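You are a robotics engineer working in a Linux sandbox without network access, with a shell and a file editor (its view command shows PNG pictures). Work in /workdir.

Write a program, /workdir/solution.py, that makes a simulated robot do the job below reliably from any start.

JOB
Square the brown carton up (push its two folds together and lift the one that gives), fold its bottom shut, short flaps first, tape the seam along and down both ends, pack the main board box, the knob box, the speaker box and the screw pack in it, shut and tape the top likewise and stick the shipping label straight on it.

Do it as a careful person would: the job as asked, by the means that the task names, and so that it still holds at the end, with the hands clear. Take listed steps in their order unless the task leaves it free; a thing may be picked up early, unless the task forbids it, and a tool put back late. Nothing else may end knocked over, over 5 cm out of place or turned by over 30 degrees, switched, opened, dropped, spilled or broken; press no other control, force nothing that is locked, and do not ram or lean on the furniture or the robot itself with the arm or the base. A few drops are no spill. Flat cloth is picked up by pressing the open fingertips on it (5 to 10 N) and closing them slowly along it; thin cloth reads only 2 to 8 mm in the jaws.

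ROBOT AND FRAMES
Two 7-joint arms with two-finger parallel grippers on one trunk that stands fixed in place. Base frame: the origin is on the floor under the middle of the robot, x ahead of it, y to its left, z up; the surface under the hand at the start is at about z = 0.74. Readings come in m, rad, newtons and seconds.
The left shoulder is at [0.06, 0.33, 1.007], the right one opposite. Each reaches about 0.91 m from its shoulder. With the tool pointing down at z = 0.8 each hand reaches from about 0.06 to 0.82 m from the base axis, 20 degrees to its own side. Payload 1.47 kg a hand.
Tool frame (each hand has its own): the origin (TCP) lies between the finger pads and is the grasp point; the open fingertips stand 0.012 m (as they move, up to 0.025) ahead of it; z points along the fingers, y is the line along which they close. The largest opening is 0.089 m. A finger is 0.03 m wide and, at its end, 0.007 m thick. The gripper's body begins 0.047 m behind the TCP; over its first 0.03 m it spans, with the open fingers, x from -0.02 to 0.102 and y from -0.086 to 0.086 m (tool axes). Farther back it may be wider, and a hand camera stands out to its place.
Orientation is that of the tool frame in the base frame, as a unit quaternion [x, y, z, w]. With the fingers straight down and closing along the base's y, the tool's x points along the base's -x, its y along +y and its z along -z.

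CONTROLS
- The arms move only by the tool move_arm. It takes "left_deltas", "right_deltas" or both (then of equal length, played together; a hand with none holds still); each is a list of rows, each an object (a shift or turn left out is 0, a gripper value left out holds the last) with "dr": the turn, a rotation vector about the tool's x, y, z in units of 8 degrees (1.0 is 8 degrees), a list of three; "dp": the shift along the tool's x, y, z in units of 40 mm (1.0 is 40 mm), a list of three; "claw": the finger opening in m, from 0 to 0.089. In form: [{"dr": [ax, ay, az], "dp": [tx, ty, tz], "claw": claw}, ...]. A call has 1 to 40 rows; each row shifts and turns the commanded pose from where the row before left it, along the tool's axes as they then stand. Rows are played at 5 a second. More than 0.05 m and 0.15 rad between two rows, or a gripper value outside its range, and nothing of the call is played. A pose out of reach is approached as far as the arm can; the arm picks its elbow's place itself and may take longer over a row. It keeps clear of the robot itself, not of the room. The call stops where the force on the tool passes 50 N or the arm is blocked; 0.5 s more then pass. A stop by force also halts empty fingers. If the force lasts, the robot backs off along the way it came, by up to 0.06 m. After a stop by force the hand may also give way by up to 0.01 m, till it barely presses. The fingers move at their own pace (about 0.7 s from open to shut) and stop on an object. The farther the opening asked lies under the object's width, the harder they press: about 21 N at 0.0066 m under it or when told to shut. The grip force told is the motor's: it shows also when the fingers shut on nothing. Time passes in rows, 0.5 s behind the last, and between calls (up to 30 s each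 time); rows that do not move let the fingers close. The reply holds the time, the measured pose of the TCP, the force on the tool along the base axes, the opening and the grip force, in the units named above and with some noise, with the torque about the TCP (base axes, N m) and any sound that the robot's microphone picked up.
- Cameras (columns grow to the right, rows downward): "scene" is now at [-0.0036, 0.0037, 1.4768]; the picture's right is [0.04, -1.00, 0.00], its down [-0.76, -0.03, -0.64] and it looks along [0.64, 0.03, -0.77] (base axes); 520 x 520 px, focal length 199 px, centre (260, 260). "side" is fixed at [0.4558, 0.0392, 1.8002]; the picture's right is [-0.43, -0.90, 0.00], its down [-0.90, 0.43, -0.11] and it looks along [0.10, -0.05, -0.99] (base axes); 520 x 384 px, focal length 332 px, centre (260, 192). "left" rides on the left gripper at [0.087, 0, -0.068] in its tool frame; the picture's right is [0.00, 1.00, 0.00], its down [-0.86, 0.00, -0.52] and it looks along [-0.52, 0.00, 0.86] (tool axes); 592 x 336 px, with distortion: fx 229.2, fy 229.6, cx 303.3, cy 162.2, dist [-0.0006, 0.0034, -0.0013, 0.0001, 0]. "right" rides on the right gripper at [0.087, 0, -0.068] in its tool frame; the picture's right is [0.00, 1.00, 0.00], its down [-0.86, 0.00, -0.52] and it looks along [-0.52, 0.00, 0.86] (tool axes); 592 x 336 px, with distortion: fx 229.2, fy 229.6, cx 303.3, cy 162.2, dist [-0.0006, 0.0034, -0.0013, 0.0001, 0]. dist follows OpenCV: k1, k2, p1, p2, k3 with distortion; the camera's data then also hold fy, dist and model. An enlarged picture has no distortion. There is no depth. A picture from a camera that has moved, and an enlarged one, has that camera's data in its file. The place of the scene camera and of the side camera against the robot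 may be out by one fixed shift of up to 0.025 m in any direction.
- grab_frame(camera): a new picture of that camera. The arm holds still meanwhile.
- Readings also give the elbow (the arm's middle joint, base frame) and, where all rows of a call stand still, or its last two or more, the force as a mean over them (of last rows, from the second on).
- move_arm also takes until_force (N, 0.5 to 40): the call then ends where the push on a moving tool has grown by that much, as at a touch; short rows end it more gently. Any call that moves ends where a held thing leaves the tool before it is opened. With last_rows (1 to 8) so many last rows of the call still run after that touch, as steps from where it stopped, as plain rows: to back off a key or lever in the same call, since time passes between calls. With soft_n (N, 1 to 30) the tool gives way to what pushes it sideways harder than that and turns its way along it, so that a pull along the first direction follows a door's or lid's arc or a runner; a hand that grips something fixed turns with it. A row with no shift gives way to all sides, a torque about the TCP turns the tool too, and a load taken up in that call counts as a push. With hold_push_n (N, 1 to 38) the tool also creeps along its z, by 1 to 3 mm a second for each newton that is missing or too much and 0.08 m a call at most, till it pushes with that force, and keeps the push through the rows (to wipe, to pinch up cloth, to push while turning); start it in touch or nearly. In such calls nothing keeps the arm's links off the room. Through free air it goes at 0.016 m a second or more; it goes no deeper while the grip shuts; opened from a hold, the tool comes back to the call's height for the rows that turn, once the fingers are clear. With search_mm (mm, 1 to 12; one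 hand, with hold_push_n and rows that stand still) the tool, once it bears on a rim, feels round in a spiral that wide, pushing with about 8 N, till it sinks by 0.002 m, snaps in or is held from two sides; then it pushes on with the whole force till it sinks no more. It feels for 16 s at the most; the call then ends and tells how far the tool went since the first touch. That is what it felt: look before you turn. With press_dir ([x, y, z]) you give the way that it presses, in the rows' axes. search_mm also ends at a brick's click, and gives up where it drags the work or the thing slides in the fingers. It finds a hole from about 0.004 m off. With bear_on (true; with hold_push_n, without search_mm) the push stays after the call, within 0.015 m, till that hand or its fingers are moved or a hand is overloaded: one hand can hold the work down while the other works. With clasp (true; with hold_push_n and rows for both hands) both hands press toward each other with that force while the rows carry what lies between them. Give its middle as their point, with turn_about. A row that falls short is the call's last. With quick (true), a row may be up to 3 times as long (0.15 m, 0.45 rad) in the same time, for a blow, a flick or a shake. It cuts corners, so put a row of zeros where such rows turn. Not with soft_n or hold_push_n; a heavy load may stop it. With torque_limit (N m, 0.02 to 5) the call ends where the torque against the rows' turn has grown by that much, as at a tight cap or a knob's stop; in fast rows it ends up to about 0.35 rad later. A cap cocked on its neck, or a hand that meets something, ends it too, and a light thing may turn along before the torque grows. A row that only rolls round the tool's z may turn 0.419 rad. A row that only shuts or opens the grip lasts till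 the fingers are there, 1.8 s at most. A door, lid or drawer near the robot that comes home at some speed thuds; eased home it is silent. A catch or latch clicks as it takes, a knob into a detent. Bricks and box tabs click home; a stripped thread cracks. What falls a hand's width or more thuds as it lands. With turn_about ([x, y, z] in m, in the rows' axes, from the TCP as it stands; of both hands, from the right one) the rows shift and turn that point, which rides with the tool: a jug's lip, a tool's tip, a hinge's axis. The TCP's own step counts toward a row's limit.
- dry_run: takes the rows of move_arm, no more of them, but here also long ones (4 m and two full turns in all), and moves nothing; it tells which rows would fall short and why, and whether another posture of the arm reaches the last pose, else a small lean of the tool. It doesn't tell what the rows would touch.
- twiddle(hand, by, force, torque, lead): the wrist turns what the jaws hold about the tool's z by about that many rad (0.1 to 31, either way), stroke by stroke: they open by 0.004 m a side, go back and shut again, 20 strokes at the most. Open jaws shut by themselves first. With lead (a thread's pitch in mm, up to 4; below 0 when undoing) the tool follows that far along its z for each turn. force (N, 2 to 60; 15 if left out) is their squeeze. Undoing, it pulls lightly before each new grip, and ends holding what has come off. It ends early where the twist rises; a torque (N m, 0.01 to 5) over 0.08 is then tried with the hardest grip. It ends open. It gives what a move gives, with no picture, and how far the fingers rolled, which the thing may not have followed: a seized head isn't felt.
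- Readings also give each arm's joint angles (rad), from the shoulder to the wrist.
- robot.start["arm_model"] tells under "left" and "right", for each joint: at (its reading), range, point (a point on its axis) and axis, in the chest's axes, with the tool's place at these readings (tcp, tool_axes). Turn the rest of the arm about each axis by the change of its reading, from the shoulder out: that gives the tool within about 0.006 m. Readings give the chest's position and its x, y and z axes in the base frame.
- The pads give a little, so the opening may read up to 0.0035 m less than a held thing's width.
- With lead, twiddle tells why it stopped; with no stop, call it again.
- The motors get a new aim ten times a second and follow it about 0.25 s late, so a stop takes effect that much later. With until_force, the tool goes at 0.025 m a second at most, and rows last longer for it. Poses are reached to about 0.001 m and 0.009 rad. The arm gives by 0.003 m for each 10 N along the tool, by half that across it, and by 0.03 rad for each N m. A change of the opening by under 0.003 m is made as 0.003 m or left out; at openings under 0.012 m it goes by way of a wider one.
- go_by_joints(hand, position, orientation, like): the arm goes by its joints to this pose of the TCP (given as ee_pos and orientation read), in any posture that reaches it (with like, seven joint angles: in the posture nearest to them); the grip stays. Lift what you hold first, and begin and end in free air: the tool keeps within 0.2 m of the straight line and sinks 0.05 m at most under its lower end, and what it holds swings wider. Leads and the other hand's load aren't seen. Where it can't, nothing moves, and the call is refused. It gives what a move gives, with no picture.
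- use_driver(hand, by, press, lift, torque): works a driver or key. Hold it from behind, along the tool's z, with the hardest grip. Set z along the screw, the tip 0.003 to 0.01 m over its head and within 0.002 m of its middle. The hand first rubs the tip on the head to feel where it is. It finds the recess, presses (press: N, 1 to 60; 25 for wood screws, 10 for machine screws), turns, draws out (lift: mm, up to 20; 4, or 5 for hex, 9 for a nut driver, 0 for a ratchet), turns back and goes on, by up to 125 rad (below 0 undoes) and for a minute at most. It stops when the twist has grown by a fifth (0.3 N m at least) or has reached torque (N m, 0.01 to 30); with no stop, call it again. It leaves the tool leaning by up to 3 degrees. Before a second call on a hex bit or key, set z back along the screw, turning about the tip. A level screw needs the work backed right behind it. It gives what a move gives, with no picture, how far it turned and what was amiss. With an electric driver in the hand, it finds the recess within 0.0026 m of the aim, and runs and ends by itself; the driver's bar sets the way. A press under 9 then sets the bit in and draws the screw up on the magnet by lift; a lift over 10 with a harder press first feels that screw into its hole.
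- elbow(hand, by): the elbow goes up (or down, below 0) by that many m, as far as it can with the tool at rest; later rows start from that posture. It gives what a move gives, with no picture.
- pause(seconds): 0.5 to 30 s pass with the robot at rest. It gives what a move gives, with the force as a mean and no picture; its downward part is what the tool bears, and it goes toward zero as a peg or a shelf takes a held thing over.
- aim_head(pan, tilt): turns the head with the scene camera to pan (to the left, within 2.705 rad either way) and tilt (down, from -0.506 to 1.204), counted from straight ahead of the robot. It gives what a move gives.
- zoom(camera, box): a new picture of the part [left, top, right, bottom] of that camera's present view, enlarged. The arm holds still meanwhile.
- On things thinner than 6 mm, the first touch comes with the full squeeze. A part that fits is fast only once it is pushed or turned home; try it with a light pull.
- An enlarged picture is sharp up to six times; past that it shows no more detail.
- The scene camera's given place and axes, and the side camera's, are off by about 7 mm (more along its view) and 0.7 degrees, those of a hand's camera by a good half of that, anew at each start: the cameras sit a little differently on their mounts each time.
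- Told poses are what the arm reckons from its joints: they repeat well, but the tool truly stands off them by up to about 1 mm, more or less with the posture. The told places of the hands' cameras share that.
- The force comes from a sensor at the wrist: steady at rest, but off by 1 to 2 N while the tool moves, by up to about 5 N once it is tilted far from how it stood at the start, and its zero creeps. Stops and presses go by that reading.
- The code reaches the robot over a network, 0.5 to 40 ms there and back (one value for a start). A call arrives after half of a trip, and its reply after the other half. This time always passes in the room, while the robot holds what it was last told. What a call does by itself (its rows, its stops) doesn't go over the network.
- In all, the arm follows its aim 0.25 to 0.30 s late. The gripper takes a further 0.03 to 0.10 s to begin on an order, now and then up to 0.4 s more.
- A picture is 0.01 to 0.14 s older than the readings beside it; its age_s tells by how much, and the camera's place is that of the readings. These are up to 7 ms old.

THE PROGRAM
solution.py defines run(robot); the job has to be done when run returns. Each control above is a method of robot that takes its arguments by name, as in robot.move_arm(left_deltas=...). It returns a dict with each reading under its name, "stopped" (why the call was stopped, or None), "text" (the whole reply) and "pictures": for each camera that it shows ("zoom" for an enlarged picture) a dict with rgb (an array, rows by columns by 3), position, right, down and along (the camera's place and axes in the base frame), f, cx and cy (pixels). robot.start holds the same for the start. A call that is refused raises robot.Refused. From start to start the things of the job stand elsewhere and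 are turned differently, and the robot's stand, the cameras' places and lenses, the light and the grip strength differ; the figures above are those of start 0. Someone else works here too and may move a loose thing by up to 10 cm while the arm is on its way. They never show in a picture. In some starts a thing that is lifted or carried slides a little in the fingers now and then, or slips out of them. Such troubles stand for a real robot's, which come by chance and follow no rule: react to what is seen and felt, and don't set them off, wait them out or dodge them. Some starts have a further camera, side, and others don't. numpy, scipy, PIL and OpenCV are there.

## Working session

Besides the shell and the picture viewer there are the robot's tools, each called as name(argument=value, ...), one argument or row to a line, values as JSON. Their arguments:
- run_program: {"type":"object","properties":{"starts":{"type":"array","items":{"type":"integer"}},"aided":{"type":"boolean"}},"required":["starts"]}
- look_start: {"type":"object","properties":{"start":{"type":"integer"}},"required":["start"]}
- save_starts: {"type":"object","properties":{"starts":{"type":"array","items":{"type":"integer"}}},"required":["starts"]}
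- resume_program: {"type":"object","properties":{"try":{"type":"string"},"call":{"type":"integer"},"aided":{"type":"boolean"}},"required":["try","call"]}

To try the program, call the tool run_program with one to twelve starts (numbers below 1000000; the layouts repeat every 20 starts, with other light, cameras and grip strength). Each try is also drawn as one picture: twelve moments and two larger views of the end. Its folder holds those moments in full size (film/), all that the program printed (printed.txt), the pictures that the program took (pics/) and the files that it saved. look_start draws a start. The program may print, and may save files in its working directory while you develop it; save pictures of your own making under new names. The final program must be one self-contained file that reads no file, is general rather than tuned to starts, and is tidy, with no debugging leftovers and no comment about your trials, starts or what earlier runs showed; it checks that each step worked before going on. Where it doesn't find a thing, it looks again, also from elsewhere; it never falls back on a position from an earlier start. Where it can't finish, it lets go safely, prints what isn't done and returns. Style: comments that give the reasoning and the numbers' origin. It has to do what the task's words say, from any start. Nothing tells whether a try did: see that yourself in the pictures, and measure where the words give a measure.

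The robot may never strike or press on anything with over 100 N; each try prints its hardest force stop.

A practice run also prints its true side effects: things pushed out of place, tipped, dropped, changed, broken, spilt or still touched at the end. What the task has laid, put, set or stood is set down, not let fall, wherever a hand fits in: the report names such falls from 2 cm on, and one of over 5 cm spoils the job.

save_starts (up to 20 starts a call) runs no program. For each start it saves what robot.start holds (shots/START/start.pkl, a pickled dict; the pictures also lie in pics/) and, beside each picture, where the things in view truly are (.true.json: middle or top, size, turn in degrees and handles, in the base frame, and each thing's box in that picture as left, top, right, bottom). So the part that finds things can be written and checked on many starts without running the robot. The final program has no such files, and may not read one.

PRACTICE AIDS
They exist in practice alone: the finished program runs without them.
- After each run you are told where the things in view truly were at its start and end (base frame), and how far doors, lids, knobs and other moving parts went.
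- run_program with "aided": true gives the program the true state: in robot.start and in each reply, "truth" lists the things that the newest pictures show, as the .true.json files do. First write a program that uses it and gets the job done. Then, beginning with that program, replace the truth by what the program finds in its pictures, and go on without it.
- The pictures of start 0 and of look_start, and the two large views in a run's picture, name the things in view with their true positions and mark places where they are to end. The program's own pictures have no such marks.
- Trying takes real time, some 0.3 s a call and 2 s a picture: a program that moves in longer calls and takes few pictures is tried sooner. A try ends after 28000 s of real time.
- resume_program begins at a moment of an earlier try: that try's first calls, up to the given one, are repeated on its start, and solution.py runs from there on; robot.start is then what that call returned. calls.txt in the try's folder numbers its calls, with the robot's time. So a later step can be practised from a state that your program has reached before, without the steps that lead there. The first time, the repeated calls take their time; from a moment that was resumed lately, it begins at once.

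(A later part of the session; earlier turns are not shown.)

run_program(
  starts=[105,108,109,110,111,112,113,115,100,103,107,114],
)

```text
start 105: the program ran to its end; ended at 1123 s after 570 calls; force stops 0; side effects: none; picture: runs/071_start105/film.png
truly, at the start (base frame, m): brown carton middle [0.514, -0.086, 0.742], turned -88.0 degrees; main board box middle [0.456, 0.123, 0.753], turned -83.0 degrees; brown carton inside top [0.472, -0.088, 0.833], turned -88.0 degrees; knob box middle [0.385, 0.24, 0.754], turned -177.0 degrees; speaker box middle [0.591, 0.246, 0.755], turned -108.0 degrees; screw pack middle [0.45, 0.292, 0.756], turned 6.0 degrees; shipping label middle [0.615, 0.126, 0.815], turned -86.0 degrees; brown carton left bottom flap middle [0.423, -0.064, 0.749], turned to 0.0 degrees (shut 90.0, open 0.0); brown carton front bottom flap middle [0.42, -0.089, 0.742], turned to 0.0 degrees (shut 90.0, open 0.0); brown carton left wall middle [0.513, -0.061, 0.749], turned to 2.0 degrees (shut 90.0, open 0.0); brown carton left top flap middle [0.603, -0.059, 0.749], turned to 0.0 degrees (shut 90.0, open 0.0); brown carton front top flap middle [0.607, -0.084, 0.742], turned to 0.0 degrees (shut 90.0, open 0.0); brown carton back bottom flap middle [0.425, -0.269, 0.752], turned to 0.0 degrees (shut 90.0, open 0.0); brown carton back wall middle [0.519, -0.266, 0.752], turned to 178.0 degrees (shut 90.0, open 0.0); brown carton back top flap middle [0.613, -0.263, 0.752], turned to 0.0 degrees (shut 90.0, open 0.0); label feeder middle [0.641, 0.128, 0.777], turned -86.0 degrees
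truly, at the end (base frame, m): brown carton middle [0.499, -0.297, 0.79], turned -179.0 degrees; main board box middle [0.552, -0.266, 0.76], turned 94.0 degrees; brown carton inside top [0.498, -0.205, 0.748], turned -179.0 degrees; knob box middle [0.45, -0.274, 0.761], turned -91.0 degrees; speaker box middle [0.534, -0.193, 0.762], turned 1.0 degrees; screw pack middle [0.464, -0.194, 0.764], turned 14.0 degrees; shipping label middle [0.495, -0.173, 0.84], turned -89.0 degrees; brown carton front top flap middle [0.499, -0.251, 0.838], turned to 90.1 degrees (shut 90.0, open 0.0); blue tape gun middle [0.515, -0.487, 0.769], turned 6.0 degrees; brown carton right top flap middle [0.426, -0.206, 0.834], turned to 89.9 degrees (shut 90.0, open 0.0); brown carton right wall middle [0.381, -0.207, 0.79], turned to 89.6 degrees (shut 90.0, open 0.0); brown carton left top flap middle [0.569, -0.205, 0.834], turned to 89.9 degrees (shut 90.0, open 0.0); brown carton back top flap middle [0.497, -0.159, 0.838], turned to 90.1 degrees (shut 90.0, open 0.0); brown carton front bottom flap middle [0.499, -0.251, 0.742], turned to 90.0 degrees (shut 90.0, open 0.0)
truly, parts that move: brown carton left bottom flap turns from 90 (shut) to 0 (open) degrees: 0 at the start, 0 to 110.6 on the way, 89.7 at the end; brown carton front bottom flap turns from 90 (shut) to 0 (open) degrees: 0 at the start, -0.1 to 90.3 on the way, 90 at the end; brown carton left wall turns from 90 (shut) to 0 (open) degrees: 2 at the start, 2 to 135 on the way, 89.6 at the end; brown carton left top flap turns from 90 (shut) to 0 (open) degrees: 0 at the start, 0 to 112.1 on the way, 89.9 at the end; brown carton front top flap turns from 90 (shut) to 0 (open) degrees: 0 at the start, 0 to 90.3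 on the way, 90.1 at the end; brown carton back bottom flap turns from 90 (shut) to 0 (open) degrees: 0 at the start, -0.2 to 90.3 on the way, 90 at the end; brown carton back wall turns from 90 (shut) to 0 (open) degrees: 178 at the start, 45 to 178 on the way, 90.4 at the end; brown carton back top flap turns from 90 (shut) to 0 (open) degrees: 0 at the start, -1.7 to 90.3 on the way, 90.1 at the end
Trouble trying to pack the knob box: the knob box is not where it was
The carton is packed, taped and labelled.

start 108: the program ran to its end; ended at 1106 s after 572 calls; force stops 0; side effects: none; picture: runs/071_start108/film.png
truly, at the start (base frame, m): brown carton middle [0.526, -0.094, 0.742], turned -97.0 degrees; main board box middle [0.436, 0.13, 0.753], turned 6.0 degrees; brown carton inside top [0.484, -0.089, 0.833], turned -97.0 degrees; knob box middle [0.429, 0.34, 0.754], turned 98.0 degrees; speaker box middle [0.54, 0.243, 0.755], turned -107.0 degrees; screw pack middle [0.524, 0.374, 0.756], turned -34.0 degrees; shipping label middle [0.669, 0.196, 0.815], turned -72.0 degrees; brown carton left bottom flap middle [0.44, -0.058, 0.749], turned to 0.0 degrees (shut 90.0, open 0.0); brown carton front bottom flap middle [0.433, -0.083, 0.742], turned to 0.0 degrees (shut 90.0, open 0.0); brown carton left wall middle [0.529, -0.069, 0.749], turned to 2.0 degrees (shut 90.0, open 0.0); brown carton back bottom flap middle [0.411, -0.261, 0.752], turned to 0.0 degrees (shut 90.0, open 0.0); brown carton back wall middle [0.504, -0.273, 0.752], turned to 178.0 degrees (shut 90.0, open 0.0); brown carton left top flap middle [0.619, -0.08, 0.749], turned to 0.0 degrees (shut 90.0, open 0.0); brown carton front top flap middle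 [0.619, -0.105, 0.742], turned to 0.0 degrees (shut 90.0, open 0.0); brown carton back top flap middle [0.598, -0.284, 0.752], turned to 0.0 degrees (shut 90.0, open 0.0); label feeder middle [0.693, 0.204, 0.777], turned -72.0 degrees
truly, at the end (base frame, m): brown carton middle [0.51, -0.262, 0.79], turned -177.0 degrees; main board box middle [0.557, -0.23, 0.76], turned -85.0 degrees; brown carton inside top [0.504, -0.171, 0.748], turned -177.0 degrees; knob box middle [0.455, -0.241, 0.761], turned 91.0 degrees; speaker box middle [0.537, -0.156, 0.762], turned 93.0 degrees; screw pack middle [0.467, -0.162, 0.764], turned -10.0 degrees; shipping label middle [0.495, -0.137, 0.84], turned -87.0 degrees; brown carton front top flap middle [0.507, -0.217, 0.838], turned to 90.1 degrees (shut 90.0, open 0.0); brown carton right top flap middle [0.43, -0.174, 0.834], turned to 89.9 degrees (shut 90.0, open 0.0); brown carton right wall middle [0.385, -0.178, 0.79], turned to 88.2 degrees (shut 90.0, open 0.0); blue tape gun middle [0.638, -0.504, 0.769], turned 11.0 degrees
truly, parts that move: brown carton left bottom flap turns from 90 (shut) to 0 (open) degrees: 0 at the start, 0 to 109.8 on the way, 89.7 at the end; brown carton front bottom flap turns from 90 (shut) to 0 (open) degrees: 0 at the start, 0 to 90.3 on the way, 90 at the end; brown carton left wall turns from 90 (shut) to 0 (open) degrees: 2 at the start, 2 to 135 on the way, 88.2 at the end; brown carton back bottom flap turns from 90 (shut) to 0 (open) degrees: 0 at the start, 0 to 90.3 on the way, 90 at the end; brown carton back wall turns from 90 (shut) to 0 (open) degrees: 178 at the start, 45 to 178 on the way, 91.8 at the end; brown carton left top flap turns from 90 (shut) to 0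 (open) degrees: 0 at the start, 0 to 111.5 on the way, 89.9 at the end; brown carton front top flap turns from 90 (shut) to 0 (open) degrees: 0 at the start, -0.1 to 90.3 on the way, 90.1 at the end; brown carton back top flap turns from 90 (shut) to 0 (open) degrees: 0 at the start, -2.1 to 90.3 on the way, 90.1 at the end
Trouble trying to pack the speaker box: the speaker box slipped out of the fingers
The carton is packed, taped and labelled.

start 109: the program ran to its end; ended at 1071 s after 529 calls; force stops 0; side effects: none; picture: runs/071_start109/film.png
truly, at the start (base frame, m): brown carton middle [0.461, -0.155, 0.742], turned -74.0 degrees; main board box middle [0.414, 0.068, 0.753], turned -162.0 degrees; brown carton inside top [0.42, -0.167, 0.833], turned -74.0 degrees; knob box middle [0.395, 0.207, 0.754], turned 44.0 degrees; speaker box middle [0.507, 0.119, 0.755], turned 10.0 degrees; screw pack middle [0.62, 0.224, 0.756], turned 134.0 degrees; shipping label middle [0.644, 0.073, 0.815], turned -115.0 degrees; brown carton left wall middle [0.454, -0.131, 0.749], turned to 2.0 degrees (shut 90.0, open 0.0); brown carton left bottom flap middle [0.367, -0.156, 0.749], turned to 0.0 degrees (shut 90.0, open 0.0); brown carton front bottom flap middle [0.371, -0.181, 0.742], turned to 0.0 degrees (shut 90.0, open 0.0); brown carton left top flap middle [0.54, -0.106, 0.749], turned to 0.0 degrees (shut 90.0, open 0.0); brown carton front top flap middle [0.551, -0.129, 0.742], turned to 0.0 degrees (shut 90.0, open 0.0); brown carton back wall middle [0.511, -0.328, 0.752], turned to 178.0 degrees (shut 90.0, open 0.0); brown carton back bottom flap middle [0.42, -0.354, 0.752], turned to 0.0 degrees (shut 90.0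, open 0.0); label feeder middle [0.668, 0.062, 0.777], turned -115.0 degrees; brown carton back top flap middle [0.601, -0.302, 0.752], turned to 0.0 degrees (shut 90.0, open 0.0)
truly, at the end (base frame, m): brown carton middle [0.501, -0.295, 0.79], turned -179.0 degrees; main board box middle [0.55, -0.265, 0.76], turned -88.0 degrees; brown carton inside top [0.499, -0.203, 0.748], turned -179.0 degrees; knob box middle [0.452, -0.272, 0.761], turned 91.0 degrees; speaker box middle [0.533, -0.192, 0.762], turned -179.0 degrees; screw pack middle [0.466, -0.193, 0.764], turned 45.0 degrees; shipping label middle [0.497, -0.167, 0.84], turned -89.0 degrees; brown carton front top flap middle [0.5, -0.249, 0.838], turned to 90.1 degrees (shut 90.0, open 0.0); brown carton right top flap middle [0.428, -0.204, 0.834], turned to 89.9 degrees (shut 90.0, open 0.0); blue tape gun middle [0.583, -0.506, 0.769], turned 19.0 degrees; brown carton right wall middle [0.382, -0.205, 0.79], turned to 89.5 degrees (shut 90.0, open 0.0); brown carton left top flap middle [0.57, -0.202, 0.834], turned to 89.9 degrees (shut 90.0, open 0.0); brown carton back top flap middle [0.497, -0.157, 0.838], turned to 90.1 degrees (shut 90.0, open 0.0); brown carton front bottom flap middle [0.5, -0.249, 0.742], turned to 90.0 degrees (shut 90.0, open 0.0)
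truly, parts that move: brown carton left wall turns from 90 (shut) to 0 (open) degrees: 2 at the start, 2 to 135 on the way, 89.5 at the end; brown carton left bottom flap turns from 90 (shut) to 0 (open) degrees: 0 at the start, 0 to 112.5 on the way, 89.7 at the end; brown carton front bottom flap turns from 90 (shut) to 0 (open) degrees: 0 at the start, 0 to 90.3 on the way, 90 at the end; brown carton left top flap turns from 90 (shut) to 0 (open) degrees: 0 at the start, 0 to 112.2 on the way, 89.9 at the end; brown carton front top flap turns from 90 (shut) to 0 (open) degrees: 0 at the start, 0 to 90.3 on the way, 90.1 at the end; brown carton back wall turns from 90 (shut) to 0 (open) degrees: 178 at the start, 45 to 178 on the way, 90.5 at the end; brown carton back bottom flap turns from 90 (shut) to 0 (open) degrees: 0 at the start, -0.1 to 90.3 on the way, 90 at the end; brown carton back top flap turns from 90 (shut) to 0 (open) degrees: 0 at the start, -2.7 to 90.3 on the way, 90.1 at the end
The carton is packed, taped and labelled.

start 110: the program ran to its end; ended at 1154 s after 566 calls; force stops 0; side effects: none; picture: runs/071_start110/film.png
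truly, at the start (base frame, m): brown carton middle [0.445, -0.116, 0.742], turned -88.0 degrees; main board box middle [0.423, 0.09, 0.753], turned 17.0 degrees; brown carton inside top [0.403, -0.117, 0.833], turned -88.0 degrees; knob box middle [0.45, 0.229, 0.754], turned 26.0 degrees; speaker box middle [0.584, 0.296, 0.755], turned 97.0 degrees; screw pack middle [0.566, 0.136, 0.756], turned -119.0 degrees; shipping label middle [0.676, 0.129, 0.815], turned -84.0 degrees; brown carton left wall middle [0.444, -0.091, 0.749], turned to 2.0 degrees (shut 90.0, open 0.0); brown carton left bottom flap middle [0.354, -0.094, 0.749], turned to 0.0 degrees (shut 90.0, open 0.0); brown carton front bottom flap middle [0.351, -0.119, 0.742], turned to 0.0 degrees (shut 90.0, open 0.0); brown carton left top flap middle [0.534, -0.087, 0.749], turned to 0.0 degrees (shut 90.0, open 0.0); brown carton back wall middle [0.452, -0.295, 0.752], turned to 178.0 degrees (shut 90.0, open 0.0); brown carton front top flap middle [0.539, -0.112, 0.742], turned to 0.0 degrees (shut 90.0, open 0.0); brown carton back bottom flap middle [0.358, -0.299, 0.752], turned to 0.0 degrees (shut 90.0, open 0.0); brown carton back top flap middle [0.546, -0.292, 0.752], turned to 0.0 degrees (shut 90.0, open 0.0); label feeder middle [0.702, 0.131, 0.777], turned -84.0 degrees
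truly, at the end (base frame, m): brown carton middle [0.504, -0.26, 0.79], turned -176.0 degrees; main board box middle [0.554, -0.228, 0.76], turned -85.0 degrees; brown carton inside top [0.498, -0.168, 0.748], turned -176.0 degrees; knob box middle [0.454, -0.24, 0.761], turned 94.0 degrees; speaker box middle [0.531, -0.156, 0.762], turned -86.0 degrees; screw pack middle [0.462, -0.161, 0.764], turned 46.0 degrees; shipping label middle [0.494, -0.131, 0.84], turned -87.0 degrees; brown carton front top flap middle [0.501, -0.214, 0.838], turned to 90.1 degrees (shut 90.0, open 0.0); brown carton right top flap middle [0.427, -0.173, 0.834], turned to 89.8 degrees (shut 90.0, open 0.0); blue tape gun middle [0.583, -0.57, 0.769], turned -12.0 degrees; brown carton right wall middle [0.382, -0.175, 0.79], turned to 89.9 degrees (shut 90.0, open 0.0)
truly, parts that move: brown carton left wall turns from 90 (shut) to 0 (open) degrees: 2 at the start, 2 to 135 on the way, 89.9 at the end; brown carton left bottom flap turns from 90 (shut) to 0 (open) degrees: 0 at the start, 0 to 112 on the way, 89.7 at the end; brown carton front bottom flap turns from 90 (shut) to 0 (open) degrees: 0 at the start, -0.2 to 90.3 on the way, 90 at the end; brown carton left top flap turns from 90 (shut) to 0 (open) degrees: 0 at the start, 0 to 110.6 on the way, 89.8 at the end; brown carton back wall turns from 90 (shut) to 0 (open) degrees: 178 at the start, 45 to 178 on the way, 90.1 at the end; brown carton front top flap turns from 90 (shut) to 0 (open) degrees: 0 at the start, 0 to 90.3 on the way, 90.1 at the end; brown carton back bottom flap turns from 90 (shut) to 0 (open) degrees: 0 at the start, -0.1 to 90.3 on the way, 90 at the end; brown carton back top flap turns from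 90 (shut) to 0 (open) degrees: 0 at the start, -1.7 to 90.3 on the way, 90.1 at the end
Trouble trying to pack the knob box: the knob box has been moved
The carton is packed, taped and labelled.

start 111: the program ran to its end; ended at 1084 s after 527 calls; force stops 0; side effects: none; picture: runs/071_start111/film.png
truly, at the start (base frame, m): brown carton middle [0.467, -0.184, 0.742], turned -81.0 degrees; main board box middle [0.401, 0.021, 0.753], turned -3.0 degrees; brown carton inside top [0.426, -0.19, 0.833], turned -81.0 degrees; knob box middle [0.482, 0.156, 0.754], turned -1.0 degrees; speaker box middle [0.378, 0.182, 0.755], turned -172.0 degrees; screw pack middle [0.698, -0.109, 0.756], turned 134.0 degrees; shipping label middle [0.587, 0.092, 0.815], turned -59.0 degrees; label feeder middle [0.609, 0.106, 0.777], turned -59.0 degrees; brown carton left bottom flap middle [0.375, -0.173, 0.749], turned to 0.0 degrees (shut 90.0, open 0.0); brown carton front bottom flap middle [0.375, -0.198, 0.742], turned to 0.0 degrees (shut 90.0, open 0.0); brown carton left wall middle [0.464, -0.159, 0.749], turned to 2.0 degrees (shut 90.0, open 0.0); brown carton back bottom flap middle [0.402, -0.376, 0.752], turned to 0.0 degrees (shut 90.0, open 0.0); brown carton back wall middle [0.495, -0.361, 0.752], turned to 178.0 degrees (shut 90.0, open 0.0); brown carton left top flap middle [0.552, -0.145, 0.749], turned to 0.0 degrees (shut 90.0, open 0.0); brown carton front top flap middle [0.56, -0.169, 0.742], turned to 0.0 degrees (shut 90.0, open 0.0); brown carton back top flap middle [0.588, -0.347, 0.752], turned to 0.0 degrees (shut 90.0, open 0.0)
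truly, at the end (base frame, m): brown carton middle [0.496, -0.295, 0.79], turned -179.0 degrees; main board box middle [0.546, -0.266, 0.76], turned -88.0 degrees; brown carton inside top [0.495, -0.203, 0.748], turned -179.0 degrees; knob box middle [0.444, -0.272, 0.761], turned -90.0 degrees; speaker box middle [0.528, -0.193, 0.762], turned 1.0 degrees; screw pack middle [0.458, -0.194, 0.764], turned 140.0 degrees; shipping label middle [0.587, 0.092, 0.815], turned -59.0 degrees; brown carton front top flap middle [0.496, -0.259, 0.866], turned to 52.5 degrees (shut 90.0, open 0.0); brown carton right top flap middle [0.423, -0.203, 0.836], turned to 88.1 degrees (shut 90.0, open 0.0); brown carton right wall middle [0.377, -0.204, 0.79], turned to 89.3 degrees (shut 90.0, open 0.0); blue tape gun middle [0.588, -0.33, 0.789], turned -4.0 degrees; brown carton back top flap middle [0.493, -0.148, 0.866], turned to 52.9 degrees (shut 90.0, open 0.0); brown carton left top flap middle [0.565, -0.203, 0.836], turned to 88.1 degrees (shut 90.0, open 0.0); brown carton front bottom flap middle [0.496, -0.249, 0.742], turned to 90.0 degrees (shut 90.0, open 0.0)
truly, parts that move: brown carton left bottom flap turns from 90 (shut) to 0 (open) degrees: 0 at the start, 0 to 111.2 on the way, 89.7 at the end; brown carton front bottom flap turns from 90 (shut) to 0 (open) degrees: 0 at the start, -0.1 to 90.3 on the way, 90 at the end; brown carton left wall turns from 90 (shut) to 0 (open) degrees: 2 at the start, 2 to 135 on the way, 89.3 at the end; brown carton back bottom flap turns from 90 (shut) to 0 (open) degrees: 0 at the start, 0 to 90.3 on the way, 90 at the end; brown carton back wall turns from 90 (shut) to 0 (open) degrees: 178 at the start, 45 to 178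 on the way, 90.7 at the end; brown carton left top flap turns from 90 (shut) to 0 (open) degrees: 0 at the start, 0 to 110.4 on the way, 88.1 at the end; brown carton front top flap turns from 90 (shut) to 0 (open) degrees: 0 at the start, -0.3 to 90.3 on the way, 52.5 at the end; brown carton back top flap turns from 90 (shut) to 0 (open) degrees: 0 at the start, -2.2 to 90.3 on the way, 52.9 at the end
Trouble trying to tape the top: the gun slipped out of the fingers
Trouble trying to tape the top: the gun cannot be got at
Trouble trying to tape the top: the gun cannot be got at
Trouble trying to tape the top: the gun cannot be got at
Trouble trying to tape the top: the gun cannot be got at
Not done: tape the top; put the tape gun back; peel the label off; lay the label on; rub the label down

start 112: the program ran to its end; ended at 1131 s after 571 calls; force stops 0; side effects: none; picture: runs/071_start112/film.png
truly, at the start (base frame, m): brown carton middle [0.456, -0.193, 0.742], turned -77.0 degrees; main board box middle [0.404, 0.038, 0.753], turned -105.0 degrees; brown carton inside top [0.415, -0.202, 0.833], turned -77.0 degrees; knob box middle [0.621, 0.226, 0.754], turned 86.0 degrees; speaker box middle [0.513, 0.136, 0.755], turned -59.0 degrees; screw pack middle [0.419, 0.142, 0.756], turned -115.0 degrees; shipping label middle [0.618, 0.055, 0.815], turned -93.0 degrees; brown carton back top flap middle [0.587, -0.348, 0.752], turned to 0.0 degrees (shut 90.0, open 0.0); brown carton back wall middle [0.495, -0.369, 0.752], turned to 178.0 degrees (shut 90.0, open 0.0); brown carton back bottom flap middle [0.404, -0.389, 0.752], turned to 0.0 degrees (shut 90.0, open 0.0); brown carton front top flap middle [0.547,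 -0.172, 0.742], turned to 0.0 degrees (shut 90.0, open 0.0); brown carton left top flap middle [0.538, -0.149, 0.749], turned to 0.0 degrees (shut 90.0, open 0.0); brown carton left wall middle [0.45, -0.169, 0.749], turned to 2.0 degrees (shut 90.0, open 0.0); brown carton front bottom flap middle [0.364, -0.214, 0.742], turned to 0.0 degrees (shut 90.0, open 0.0); brown carton left bottom flap middle [0.363, -0.188, 0.749], turned to 0.0 degrees (shut 90.0, open 0.0); blue tape gun middle [0.599, -0.557, 0.769], turned 3.0 degrees
truly, at the end (base frame, m): brown carton middle [0.505, -0.296, 0.79], turned -179.0 degrees; main board box middle [0.556, -0.265, 0.76], turned 93.0 degrees; brown carton inside top [0.503, -0.204, 0.748], turned -179.0 degrees; knob box middle [0.453, -0.273, 0.761], turned 90.0 degrees; speaker box middle [0.538, -0.194, 0.762], turned 1.0 degrees; screw pack middle [0.467, -0.192, 0.764], turned 164.0 degrees; shipping label middle [0.498, -0.168, 0.84], turned -90.0 degrees; brown carton front top flap middle [0.504, -0.25, 0.838], turned to 90.1 degrees (shut 90.0, open 0.0); brown carton right top flap middle [0.431, -0.205, 0.834], turned to 89.9 degrees (shut 90.0, open 0.0); brown carton right wall middle [0.385, -0.206, 0.79], turned to 89.1 degrees (shut 90.0, open 0.0); blue tape gun middle [0.599, -0.556, 0.769], turned 4.0 degrees; brown carton back top flap middle [0.5, -0.158, 0.838], turned to 90.1 degrees (shut 90.0, open 0.0); brown carton left top flap middle [0.573, -0.204, 0.834], turned to 89.9 degrees (shut 90.0, open 0.0); brown carton front bottom flap middle [0.504, -0.25, 0.742], turned to 90.0 degrees (shut 90.0, open 0.0)
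truly, parts that move: brown carton back top flap turns from 90 (shut) to 0 (open) degrees: 0 at the start, -2.5 to 90.3 on the way, 90.1 at the end; brown carton back wall turns from 90 (shut) to 0 (open) degrees: 178 at the start, 45 to 178 on the way, 90.9 at the end; brown carton back bottom flap turns from 90 (shut) to 0 (open) degrees: 0 at the start, -0.3 to 90.3 on the way, 90 at the end; brown carton front top flap turns from 90 (shut) to 0 (open) degrees: 0 at the start, -0.4 to 90.3 on the way, 90.1 at the end; brown carton left top flap turns from 90 (shut) to 0 (open) degrees: 0 at the start, 0 to 111.6 on the way, 89.9 at the end; brown carton left wall turns from 90 (shut) to 0 (open) degrees: 2 at the start, 2 to 135 on the way, 89.1 at the end; brown carton front bottom flap turns from 90 (shut) to 0 (open) degrees: 0 at the start, -0.1 to 90.3 on the way, 90 at the end; brown carton left bottom flap turns from 90 (shut) to 0 (open) degrees: 0 at the start, 0 to 109.9 on the way, 89.7 at the end
The carton is packed, taped and labelled.

start 113: the program ran to its end; ended at 1168 s after 556 calls; force stops 0; side effects: none; picture: runs/071_start113/film.png
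truly, at the start (base frame, m): brown carton middle [0.36, -0.083, 0.742], turned -93.0 degrees; main board box middle [0.417, 0.318, 0.753], turned -161.0 degrees; brown carton inside top [0.318, -0.081, 0.833], turned -93.0 degrees; knob box middle [0.304, 0.31, 0.754], turned 28.0 degrees; speaker box middle [0.422, 0.106, 0.755], turned 46.0 degrees; screw pack middle [0.331, 0.083, 0.756], turned 6.0 degrees; shipping label middle [0.505, 0.139, 0.815], turned -88.0 degrees; brown carton back top flap middle [0.445, -0.267, 0.752], turned to 0.0 degrees (shut 90.0, open 0.0); label feeder middle [0.531, 0.141, 0.777], turned -88.0 degrees; leaflet middle [0.762, -0.248, 0.873], turned -88.0 degrees; brown carton front top flap middle [0.454, -0.087, 0.742], turned to 0.0 degrees (shut 90.0, open 0.0); brown carton left top flap middle [0.451, -0.062, 0.749], turned to 0.0 degrees (shut 90.0, open 0.0); brown carton back wall middle [0.351, -0.262, 0.752], turned to 178.0 degrees (shut 90.0, open 0.0); brown carton left wall middle [0.361, -0.058, 0.749], turned to 2.0 degrees (shut 90.0, open 0.0); brown carton back bottom flap middle [0.257, -0.258, 0.752], turned to 0.0 degrees (shut 90.0, open 0.0); blue tape gun middle [0.471, -0.523, 0.769], turned 20.0 degrees
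truly, at the end (base frame, m): brown carton middle [0.502, -0.298, 0.79], turned -179.0 degrees; main board box middle [0.553, -0.266, 0.76], turned 94.0 degrees; brown carton inside top [0.501, -0.206, 0.748], turned -179.0 degrees; knob box middle [0.449, -0.274, 0.761], turned 89.0 degrees; speaker box middle [0.535, -0.195, 0.762], turned -89.0 degrees; screw pack middle [0.466, -0.193, 0.764], turned -83.0 degrees; shipping label middle [0.497, -0.171, 0.84], turned -89.0 degrees; blue tape gun middle [0.475, -0.524, 0.769], turned 19.0 degrees; brown carton front top flap middle [0.501, -0.253, 0.838], turned to 90.1 degrees (shut 90.0, open 0.0); brown carton right top flap middle [0.427, -0.206, 0.834], turned to 89.9 degrees (shut 90.0, open 0.0); brown carton right wall middle [0.381, -0.208, 0.79], turned to 88.4 degrees (shut 90.0, open 0.0); brown carton back top flap middle [0.495, -0.16, 0.838], turned to 90.2 degrees (shut 90.0, open 0.0); brown carton left top flap middle [0.569, -0.207, 0.834], turned to 89.9 degrees (shut 90.0, open 0.0); brown carton front bottom flap middle [0.501, -0.253, 0.742], turned to 90.0 degrees (shut 90.0, open 0.0)
truly, parts that move: brown carton back top flap turns from 90 (shut) to 0 (open) degrees: 0 at the start, -1.7 to 90.3 on the way, 90.2 at the end; brown carton front top flap turns from 90 (shut) to 0 (open) degrees: 0 at the start, -0.2 to 90.3 on the way, 90.1 at the end; brown carton left top flap turns from 90 (shut) to 0 (open) degrees: 0 at the start, 0 to 111.3 on the way, 89.9 at the end; brown carton back wall turns from 90 (shut) to 0 (open) degrees: 178 at the start, 45 to 178 on the way, 91.6 at the end; brown carton left wall turns from 90 (shut) to 0 (open) degrees: 2 at the start, 2 to 135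 on the way, 88.4 at the end; brown carton back bottom flap turns from 90 (shut) to 0 (open) degrees: 0 at the start, -0.2 to 90.3 on the way, 90 at the end; brown carton front bottom flap turns from 90 (shut) to 0 (open) degrees: 0 at the start, -0.1 to 90.3 on the way, 90 at the end; brown carton left bottom flap turns from 90 (shut) to 0 (open) degrees: 0 at the start, 0 to 114.5 on the way, 89.7 at the end
The carton is packed, taped and labelled.

start 115: the program ran to its end; ended at 1146 s after 559 calls; force stops 0; side effects: none; picture: runs/071_start115/film.png
truly, at the start (base frame, m): brown carton middle [0.336, -0.066, 0.742], turned -90.0 degrees; main board box middle [0.3, 0.107, 0.753], turned -89.0 degrees; brown carton inside top [0.294, -0.067, 0.833], turned -90.0 degrees; knob box middle [0.306, 0.235, 0.754], turned -64.0 degrees; speaker box middle [0.509, 0.259, 0.755], turned 135.0 degrees; screw pack middle [0.441, 0.155, 0.756], turned -120.0 degrees; shipping label middle [0.594, 0.109, 0.815], turned -65.0 degrees; brown carton back top flap middle [0.43, -0.246, 0.752], turned to 0.0 degrees (shut 90.0, open 0.0); brown carton front top flap middle [0.43, -0.066, 0.742], turned to 0.0 degrees (shut 90.0, open 0.0); brown carton left top flap middle [0.426, -0.041, 0.749], turned to 0.0 degrees (shut 90.0, open 0.0); brown carton back wall middle [0.336, -0.246, 0.752], turned to 178.0 degrees (shut 90.0, open 0.0); brown carton left wall middle [0.336, -0.041, 0.749], turned to 2.0 degrees (shut 90.0, open 0.0); brown carton back bottom flap middle [0.242, -0.246, 0.752], turned to 0.0 degrees (shut 90.0, open 0.0); brown carton left bottom flap middle [0.246, -0.041, 0.749], turned to 0.0 degrees (shut 90.0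, open 0.0); brown carton front bottom flap middle [0.242, -0.067, 0.742], turned to 0.0 degrees (shut 90.0, open 0.0); label feeder middle [0.618, 0.12, 0.777], turned -65.0 degrees
truly, at the end (base frame, m): brown carton middle [0.502, -0.295, 0.79], turned -179.0 degrees; main board box middle [0.555, -0.263, 0.76], turned 94.0 degrees; brown carton inside top [0.5, -0.203, 0.748], turned -179.0 degrees; knob box middle [0.452, -0.27, 0.761], turned -92.0 degrees; speaker box middle [0.536, -0.192, 0.762], turned 1.0 degrees; screw pack middle [0.465, -0.191, 0.764], turned -146.0 degrees; shipping label middle [0.495, -0.168, 0.84], turned -89.0 degrees; blue tape gun middle [0.465, -0.529, 0.769], turned 4.0 degrees; brown carton front top flap middle [0.501, -0.249, 0.838], turned to 90.1 degrees (shut 90.0, open 0.0); brown carton right top flap middle [0.428, -0.204, 0.834], turned to 89.9 degrees (shut 90.0, open 0.0); brown carton right wall middle [0.382, -0.205, 0.79], turned to 89.3 degrees (shut 90.0, open 0.0); brown carton back top flap middle [0.497, -0.157, 0.838], turned to 90.1 degrees (shut 90.0, open 0.0); brown carton left top flap middle [0.57, -0.202, 0.834], turned to 89.9 degrees (shut 90.0, open 0.0); brown carton front bottom flap middle [0.501, -0.249, 0.742], turned to 90.0 degrees (shut 90.0, open 0.0)
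truly, parts that move: brown carton back top flap turns from 90 (shut) to 0 (open) degrees: 0 at the start, -1.3 to 90.3 on the way, 90.1 at the end; brown carton front top flap turns from 90 (shut) to 0 (open) degrees: 0 at the start, -0.2 to 90.3 on the way, 90.1 at the end; brown carton left top flap turns from 90 (shut) to 0 (open) degrees: 0 at the start, 0 to 110.7 on the way, 89.9 at the end; brown carton back wall turns from 90 (shut) to 0 (open) degrees: 178 at the start, 45 to 178 on the way, 90.7 at the end; brown carton left wall turns from 90 (shut) to 0 (open) degrees: 2 at the start, 2 to 135 on the way, 89.3 at the end; brown carton back bottom flap turns from 90 (shut) to 0 (open) degrees: 0 at the start, -0.1 to 90.3 on the way, 90 at the end; brown carton left bottom flap turns from 90 (shut) to 0 (open) degrees: 0 at the start, 0 to 110.5 on the way, 89.7 at the end; brown carton front bottom flap turns from 90 (shut) to 0 (open) degrees: 0 at the start, -0.1 to 90.3 on the way, 90 at the end
The carton is packed, taped and labelled.

start 100: the program ran to its end; ended at 1148 s after 551 calls; force stops 0; side effects: none; picture: runs/071_start100/film.png
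truly, at the start (base frame, m): brown carton middle [0.543, -0.144, 0.742], turned -80.0 degrees; main board box middle [0.538, 0.083, 0.753], turned -99.0 degrees; brown carton inside top [0.501, -0.151, 0.833], turned -80.0 degrees; knob box middle [0.495, 0.215, 0.754], turned 154.0 degrees; speaker box middle [0.635, 0.261, 0.755], turned -141.0 degrees; screw pack middle [0.806, -0.064, 0.756], turned -28.0 degrees; shipping label middle [0.742, 0.205, 0.815], turned -94.0 degrees; brown carton left bottom flap middle [0.45, -0.134, 0.749], turned to 0.0 degrees (shut 90.0, open 0.0); brown carton front bottom flap middle [0.45, -0.16, 0.742], turned to 0.0 degrees (shut 90.0, open 0.0); brown carton left wall middle [0.539, -0.119, 0.749], turned to 2.0 degrees (shut 90.0, open 0.0); brown carton back bottom flap middle [0.48, -0.337, 0.752], turned to 0.0 degrees (shut 90.0, open 0.0); brown carton left top flap middle [0.627, -0.105, 0.749], turned to 0.0 degrees (shut 90.0, open 0.0); brown carton back wall middle [0.573, -0.322, 0.752], turned to 178.0 degrees (shut 90.0, open 0.0); brown carton front top flap middle [0.636, -0.129, 0.742], turned to 0.0 degrees (shut 90.0, open 0.0); brown carton back top flap middle [0.665, -0.306, 0.752], turned to 0.0 degrees (shut 90.0, open 0.0); label feeder middle [0.768, 0.203, 0.777], turned -94.0 degrees
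truly, at the end (base frame, m): brown carton middle [0.538, -0.26, 0.79], turned -176.0 degrees; main board box middle [0.585, -0.229, 0.76], turned 94.0 degrees; brown carton inside top [0.532, -0.169, 0.748], turned -176.0 degrees; knob box middle [0.484, -0.241, 0.761], turned 94.0 degrees; speaker box middle [0.565, -0.157, 0.762], turned -86.0 degrees; screw pack middle [0.492, -0.161, 0.764], turned 29.0 degrees; shipping label middle [0.526, -0.132, 0.84], turned -87.0 degrees; brown carton front top flap middle [0.535, -0.215, 0.838], turned to 90.1 degrees (shut 90.0, open 0.0); brown carton right top flap middle [0.459, -0.173, 0.834], turned to 89.9 degrees (shut 90.0, open 0.0); brown carton right wall middle [0.413, -0.177, 0.79], turned to 88.9 degrees (shut 90.0, open 0.0)
truly, parts that move: brown carton left bottom flap turns from 90 (shut) to 0 (open) degrees: 0 at the start, 0 to 107.4 on the way, 89.7 at the end; brown carton front bottom flap turns from 90 (shut) to 0 (open) degrees: 0 at the start, 0 to 90.3 on the way, 90 at the end; brown carton left wall turns from 90 (shut) to 0 (open) degrees: 2 at the start, 2 to 135 on the way, 88.9 at the end; brown carton back bottom flap turns from 90 (shut) to 0 (open) degrees: 0 at the start, -1.2 to 90.3 on the way, 90 at the end; brown carton left top flap turns from 90 (shut) to 0 (open) degrees: 0 at the start, 0 to 111.7 on the way, 89.9 at the end; brown carton back wall turns from 90 (shut) to 0 (open) degrees: 178 at the start, 45 to 178 on the way, 91.1 at the end; brown carton front top flap turns from 90 (shut) to 0 (open) degrees: 0 at the start, -1.1 to 90.3 on the way, 90.1 at the end; brown carton back top flap turns from 90 (shut) to 0 (open) degrees: 0 at the start, -2.6 to 90.3 on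 the way, 90.1 at the end
The carton is packed, taped and labelled.

start 103: the program ran to its end; ended at 1193 s after 610 calls; force stops 0; side effects: none; picture: runs/071_start103/film.png
truly, at the start (base frame, m): brown carton middle [0.512, -0.069, 0.742], turned -86.0 degrees; main board box middle [0.407, 0.149, 0.753], turned -165.0 degrees; brown carton inside top [0.47, -0.072, 0.833], turned -86.0 degrees; knob box middle [0.34, 0.277, 0.754], turned 74.0 degrees; speaker box middle [0.468, 0.273, 0.755], turned 73.0 degrees; screw pack middle [0.397, 0.357, 0.756], turned 126.0 degrees; shipping label middle [0.615, 0.185, 0.815], turned -113.0 degrees; brown carton left bottom flap middle [0.42, -0.051, 0.749], turned to 0.0 degrees (shut 90.0, open 0.0); brown carton left wall middle [0.51, -0.044, 0.749], turned to 2.0 degrees (shut 90.0, open 0.0); brown carton front bottom flap middle [0.418, -0.076, 0.742], turned to 0.0 degrees (shut 90.0, open 0.0); label feeder middle [0.639, 0.174, 0.777], turned -113.0 degrees; brown carton left top flap middle [0.6, -0.037, 0.749], turned to 0.0 degrees (shut 90.0, open 0.0); brown carton back bottom flap middle [0.432, -0.256, 0.752], turned to 0.0 degrees (shut 90.0, open 0.0); brown carton back wall middle [0.526, -0.248, 0.752], turned to 178.0 degrees (shut 90.0, open 0.0); brown carton front top flap middle [0.605, -0.062, 0.742], turned to 0.0 degrees (shut 90.0, open 0.0); brown carton back top flap middle [0.619, -0.241, 0.752], turned to 0.0 degrees (shut 90.0, open 0.0)
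truly, at the end (base frame, m): brown carton middle [0.504, -0.259, 0.79], turned -176.0 degrees; main board box middle [0.552, -0.227, 0.76], turned 95.0 degrees; brown carton inside top [0.498, -0.168, 0.748], turned -176.0 degrees; knob box middle [0.447, -0.239, 0.761], turned 93.0 degrees; speaker box middle [0.532, -0.154, 0.762], turned -86.0 degrees; screw pack middle [0.458, -0.158, 0.764], turned 113.0 degrees; shipping label middle [0.492, -0.133, 0.84], turned -87.0 degrees; blue tape gun middle [0.507, -0.474, 0.769], turned 25.0 degrees; brown carton front top flap middle [0.501, -0.214, 0.838], turned to 90.1 degrees (shut 90.0, open 0.0); brown carton right top flap middle [0.425, -0.171, 0.834], turned to 89.9 degrees (shut 90.0, open 0.0); brown carton right wall middle [0.379, -0.175, 0.79], turned to 88.7 degrees (shut 90.0, open 0.0)
truly, parts that move: brown carton left bottom flap turns from 90 (shut) to 0 (open) degrees: 0 at the start, 0 to 109.8 on the way, 89.7 at the end; brown carton left wall turns from 90 (shut) to 0 (open) degrees: 2 at the start, 2 to 135 on the way, 88.7 at the end; brown carton front bottom flap turns from 90 (shut) to 0 (open) degrees: 0 at the start, -0.1 to 90.3 on the way, 90 at the end; brown carton left top flap turns from 90 (shut) to 0 (open) degrees: 0 at the start, 0 to 111.6 on the way, 89.9 at the end; brown carton back bottom flap turns from 90 (shut) to 0 (open) degrees: 0 at the start, 0 to 90.3 on the way, 90 at the end; brown carton back wall turns from 90 (shut) to 0 (open) degrees: 178 at the start, 45 to 178 on the way, 91.3 at the end; brown carton front top flap turns from 90 (shut) to 0 (open) degrees: 0 at the start, -0.4 to 90.3 on the way, 90.1 at the end; brown carton back top flap turns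 from 90 (shut) to 0 (open) degrees: 0 at the start, -1.9 to 90.3 on the way, 90.1 at the end
Trouble trying to tape the top: the gun has slid in the fingers
The carton is packed, taped and labelled.

start 107: the program ran to its end; ended at 1143 s after 554 calls; force stops 0; side effects: none; picture: runs/071_start107/film.png
truly, at the start (base frame, m): brown carton middle [0.624, -0.137, 0.742], turned -86.0 degrees; main board box middle [0.508, 0.041, 0.753], turned -172.0 degrees; brown carton inside top [0.582, -0.14, 0.833], turned -86.0 degrees; knob box middle [0.533, 0.179, 0.754], turned -113.0 degrees; speaker box middle [0.619, 0.043, 0.755], turned 177.0 degrees; screw pack middle [0.651, 0.241, 0.756], turned -29.0 degrees; shipping label middle [0.7, 0.091, 0.815], turned -92.0 degrees; brown carton back bottom flap middle [0.542, -0.323, 0.752], turned to 0.0 degrees (shut 90.0, open 0.0); brown carton back wall middle [0.636, -0.317, 0.752], turned to 178.0 degrees (shut 90.0, open 0.0); brown carton front bottom flap middle [0.53, -0.144, 0.742], turned to 0.0 degrees (shut 90.0, open 0.0); label feeder middle [0.726, 0.09, 0.777], turned -92.0 degrees; brown carton left bottom flap middle [0.532, -0.118, 0.749], turned to 0.0 degrees (shut 90.0, open 0.0); brown carton back top flap middle [0.729, -0.31, 0.752], turned to 0.0 degrees (shut 90.0, open 0.0); brown carton left wall middle [0.622, -0.112, 0.749], turned to 2.0 degrees (shut 90.0, open 0.0); brown carton front top flap middle [0.717, -0.131, 0.742], turned to 0.0 degrees (shut 90.0, open 0.0); brown carton left top flap middle [0.712, -0.106, 0.749], turned to 0.0 degrees (shut 90.0, open 0.0)
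truly, at the end (base frame, m): brown carton middle [0.533, -0.296, 0.79], turned -179.0 degrees; main board box middle [0.581, -0.267, 0.76], turned -89.0 degrees; brown carton inside top [0.532, -0.204, 0.748], turned -179.0 degrees; knob box middle [0.481, -0.274, 0.761], turned -89.0 degrees; speaker box middle [0.568, -0.193, 0.762], turned 1.0 degrees; screw pack middle [0.495, -0.194, 0.764], turned -42.0 degrees; shipping label middle [0.528, -0.169, 0.84], turned -90.0 degrees; brown carton front top flap middle [0.532, -0.25, 0.838], turned to 90.1 degrees (shut 90.0, open 0.0); brown carton right top flap middle [0.459, -0.204, 0.834], turned to 89.9 degrees (shut 90.0, open 0.0); brown carton right wall middle [0.413, -0.206, 0.79], turned to 89.1 degrees (shut 90.0, open 0.0); brown carton back top flap middle [0.528, -0.158, 0.838], turned to 90.1 degrees (shut 90.0, open 0.0)
truly, parts that move: brown carton back bottom flap turns from 90 (shut) to 0 (open) degrees: 0 at the start, -1.3 to 90.3 on the way, 90 at the end; brown carton back wall turns from 90 (shut) to 0 (open) degrees: 178 at the start, 45 to 178 on the way, 90.9 at the end; brown carton front bottom flap turns from 90 (shut) to 0 (open) degrees: 0 at the start, -0.3 to 90.3 on the way, 90 at the end; brown carton left bottom flap turns from 90 (shut) to 0 (open) degrees: 0 at the start, 0 to 108.6 on the way, 89.7 at the end; brown carton back top flap turns from 90 (shut) to 0 (open) degrees: 0 at the start, -1.9 to 90.3 on the way, 90.1 at the end; brown carton left wall turns from 90 (shut) to 0 (open) degrees: 2 at the start, 2 to 135 on the way, 89.1 at the end; brown carton front top flap turns from 90 (shut) to 0 (open) degrees: 0 at the start, -0.7 to 90.3 on the way, 90.1 at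 the end; brown carton left top flap turns from 90 (shut) to 0 (open) degrees: 0 at the start, 0 to 111.4 on the way, 89.9 at the end
The carton is packed, taped and labelled.

start 114: the program ran to its end; ended at 1182 s after 585 calls; force stops 0; side effects: none; picture: runs/071_start114/film.png
truly, at the start (base frame, m): brown carton middle [0.537, -0.222, 0.742], turned -84.0 degrees; main board box middle [0.588, 0.084, 0.753], turned 103.0 degrees; brown carton inside top [0.495, -0.226, 0.833], turned -84.0 degrees; knob box middle [0.786, 0.145, 0.754], turned 144.0 degrees; speaker box middle [0.553, 0.203, 0.755], turned 44.0 degrees; screw pack middle [0.639, -0.029, 0.756], turned -130.0 degrees; shipping label middle [0.753, -0.007, 0.815], turned -110.0 degrees; brown carton back bottom flap middle [0.462, -0.411, 0.752], turned to 0.0 degrees (shut 90.0, open 0.0); brown carton back wall middle [0.555, -0.401, 0.752], turned to 178.0 degrees (shut 90.0, open 0.0); brown carton front bottom flap middle [0.444, -0.232, 0.742], turned to 0.0 degrees (shut 90.0, open 0.0); brown carton left bottom flap middle [0.445, -0.206, 0.749], turned to 0.0 degrees (shut 90.0, open 0.0); brown carton left wall middle [0.534, -0.197, 0.749], turned to 2.0 degrees (shut 90.0, open 0.0); brown carton back top flap middle [0.649, -0.391, 0.752], turned to 0.0 degrees (shut 90.0, open 0.0); brown carton front top flap middle [0.63, -0.212, 0.742], turned to 0.0 degrees (shut 90.0, open 0.0); brown carton left top flap middle [0.624, -0.188, 0.749], turned to 0.0 degrees (shut 90.0, open 0.0); blue tape gun middle [0.671, -0.614, 0.769], turned 16.0 degrees
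truly, at the end (base frame, m): brown carton middle [0.533, -0.261, 0.79], turned -176.0 degrees; main board box middle [0.582, -0.229, 0.76], turned -85.0 degrees; brown carton inside top [0.527, -0.169, 0.748], turned -176.0 degrees; knob box middle [0.476, -0.241, 0.761], turned 93.0 degrees; speaker box middle [0.562, -0.155, 0.762], turned -87.0 degrees; screw pack middle [0.488, -0.16, 0.764], turned -175.0 degrees; shipping label middle [0.523, -0.133, 0.84], turned -86.0 degrees; brown carton front top flap middle [0.53, -0.215, 0.838], turned to 90.1 degrees (shut 90.0, open 0.0); brown carton right top flap middle [0.454, -0.173, 0.834], turned to 89.9 degrees (shut 90.0, open 0.0); brown carton right wall middle [0.408, -0.177, 0.79], turned to 88.4 degrees (shut 90.0, open 0.0)
truly, parts that move: brown carton back bottom flap turns from 90 (shut) to 0 (open) degrees: 0 at the start, -1.1 to 90.3 on the way, 90 at the end; brown carton back wall turns from 90 (shut) to 0 (open) degrees: 178 at the start, 45 to 178 on the way, 91.6 at the end; brown carton front bottom flap turns from 90 (shut) to 0 (open) degrees: 0 at the start, 0 to 90.3 on the way, 90 at the end; brown carton left bottom flap turns from 90 (shut) to 0 (open) degrees: 0 at the start, 0 to 110 on the way, 89.7 at the end; brown carton left wall turns from 90 (shut) to 0 (open) degrees: 2 at the start, 2 to 135 on the way, 88.4 at the end; brown carton back top flap turns from 90 (shut) to 0 (open) degrees: 0 at the start, -1.8 to 90.3 on the way, 90.1 at the end; brown carton front top flap turns from 90 (shut) to 0 (open) degrees: 0 at the start, -1.3 to 90.3 on the way, 90.1 at the end; brown carton left top flap turns from 90 (shut) to 0 (open) degrees: 0 at the start, 0 to 111.2 on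 the way, 89.9 at the end
The carton is packed, taped and labelled.
```

View /workdir/runs/071_start111/film.png

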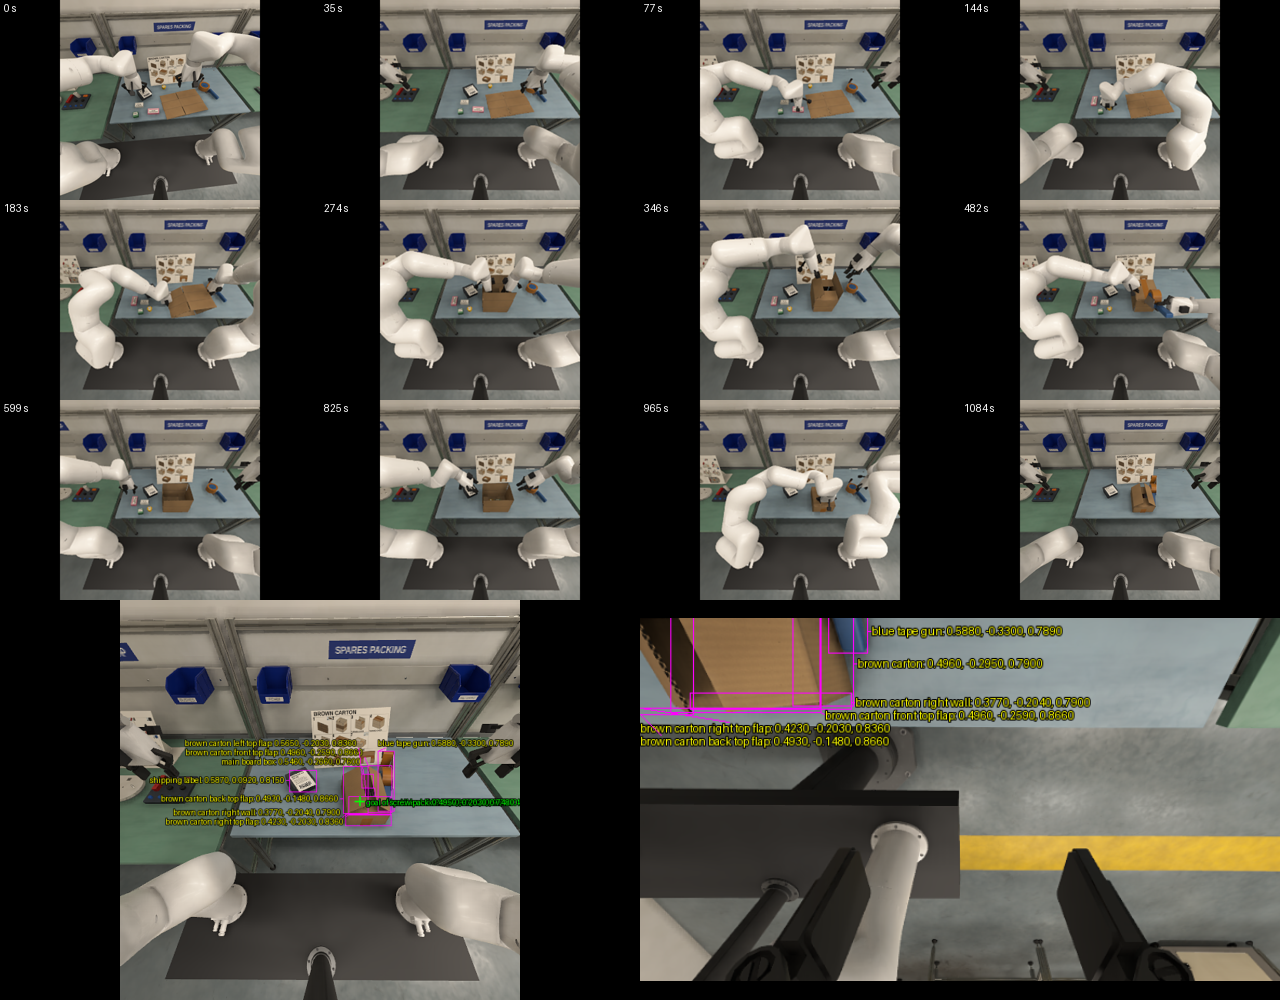

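```bash
cd /workdir; cp solution.py src/sol_071.py; ls runs/071_start111 runs/071_start111/film; ls runs/071_start111/pics | tail -12; tail -50 runs/071_start111/calls.txt | cut -c1-200
```

```text
runs/071_start111:
calls.txt
film
film.png
pics
printed.txt
solution.py

runs/071_start111/film:
00_0s.png
01_35s.png
02_77s.png
03_144s.png
04_183s.png
05_274s.png
06_346s.png
07_482s.png
08_599s.png
09_825s.png
10_965s.png
11_1084s.png
551_zoom.json
551_zoom.png
552_zoom.json
552_zoom.png
556_zoom.json
556_zoom.png
562_zoom.json
562_zoom.png
563_zoom.json
563_zoom.png
568_zoom.json
568_zoom.png
478 997.6 s zoom
479 1005.7 s zoom
480 1016.3 s move_arm
481 1018.0 s move_arm
482 1019.0 s pause
483 1019.0 s zoom
484 1025.0 s pause
485 1025.0 s zoom
486 1028.6 s move_arm
487 1032.1 s move_arm
488 1032.8 s move_arm
489 1033.6 s move_arm
490 1034.3 s move_arm
491 1034.3 s zoom
492 1035.5 s zoom
493 1039.3 s move_arm
494 1041.2 s move_arm
495 1042.2 s pause
496 1042.2 s zoom
497 1045.4 s move_arm
498 1048.5 s move_arm
499 1049.3 s move_arm
500 1050.0 s move_arm
501 1050.7 s move_arm
502 1050.7 s zoom
503 1051.8 s zoom
504 1054.8 s move_arm
505 1055.9 s move_arm
506 1056.9 s pause
507 1056.9 s zoom
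508 1060.2 s move_arm
509 1063.3 s move_arm
510 1064.1 s move_arm
511 1064.8 s move_arm
512 1065.5 s move_arm
513 1065.6 s zoom
514 1066.6 s zoom
515 1069.6 s move_arm
516 1070.7 s move_arm
517 1071.7 s pause
518 1071.7 s zoom
519 1075.0 s move_arm
520 1078.5 s move_arm
521 1079.2 s move_arm
522 1080.0 s move_arm
523 1080.7 s move_arm
524 1081.5 s move_arm
525 1082.2 s move_arm
526 1082.9 s move_arm
527 1083.7 s move_arm
```

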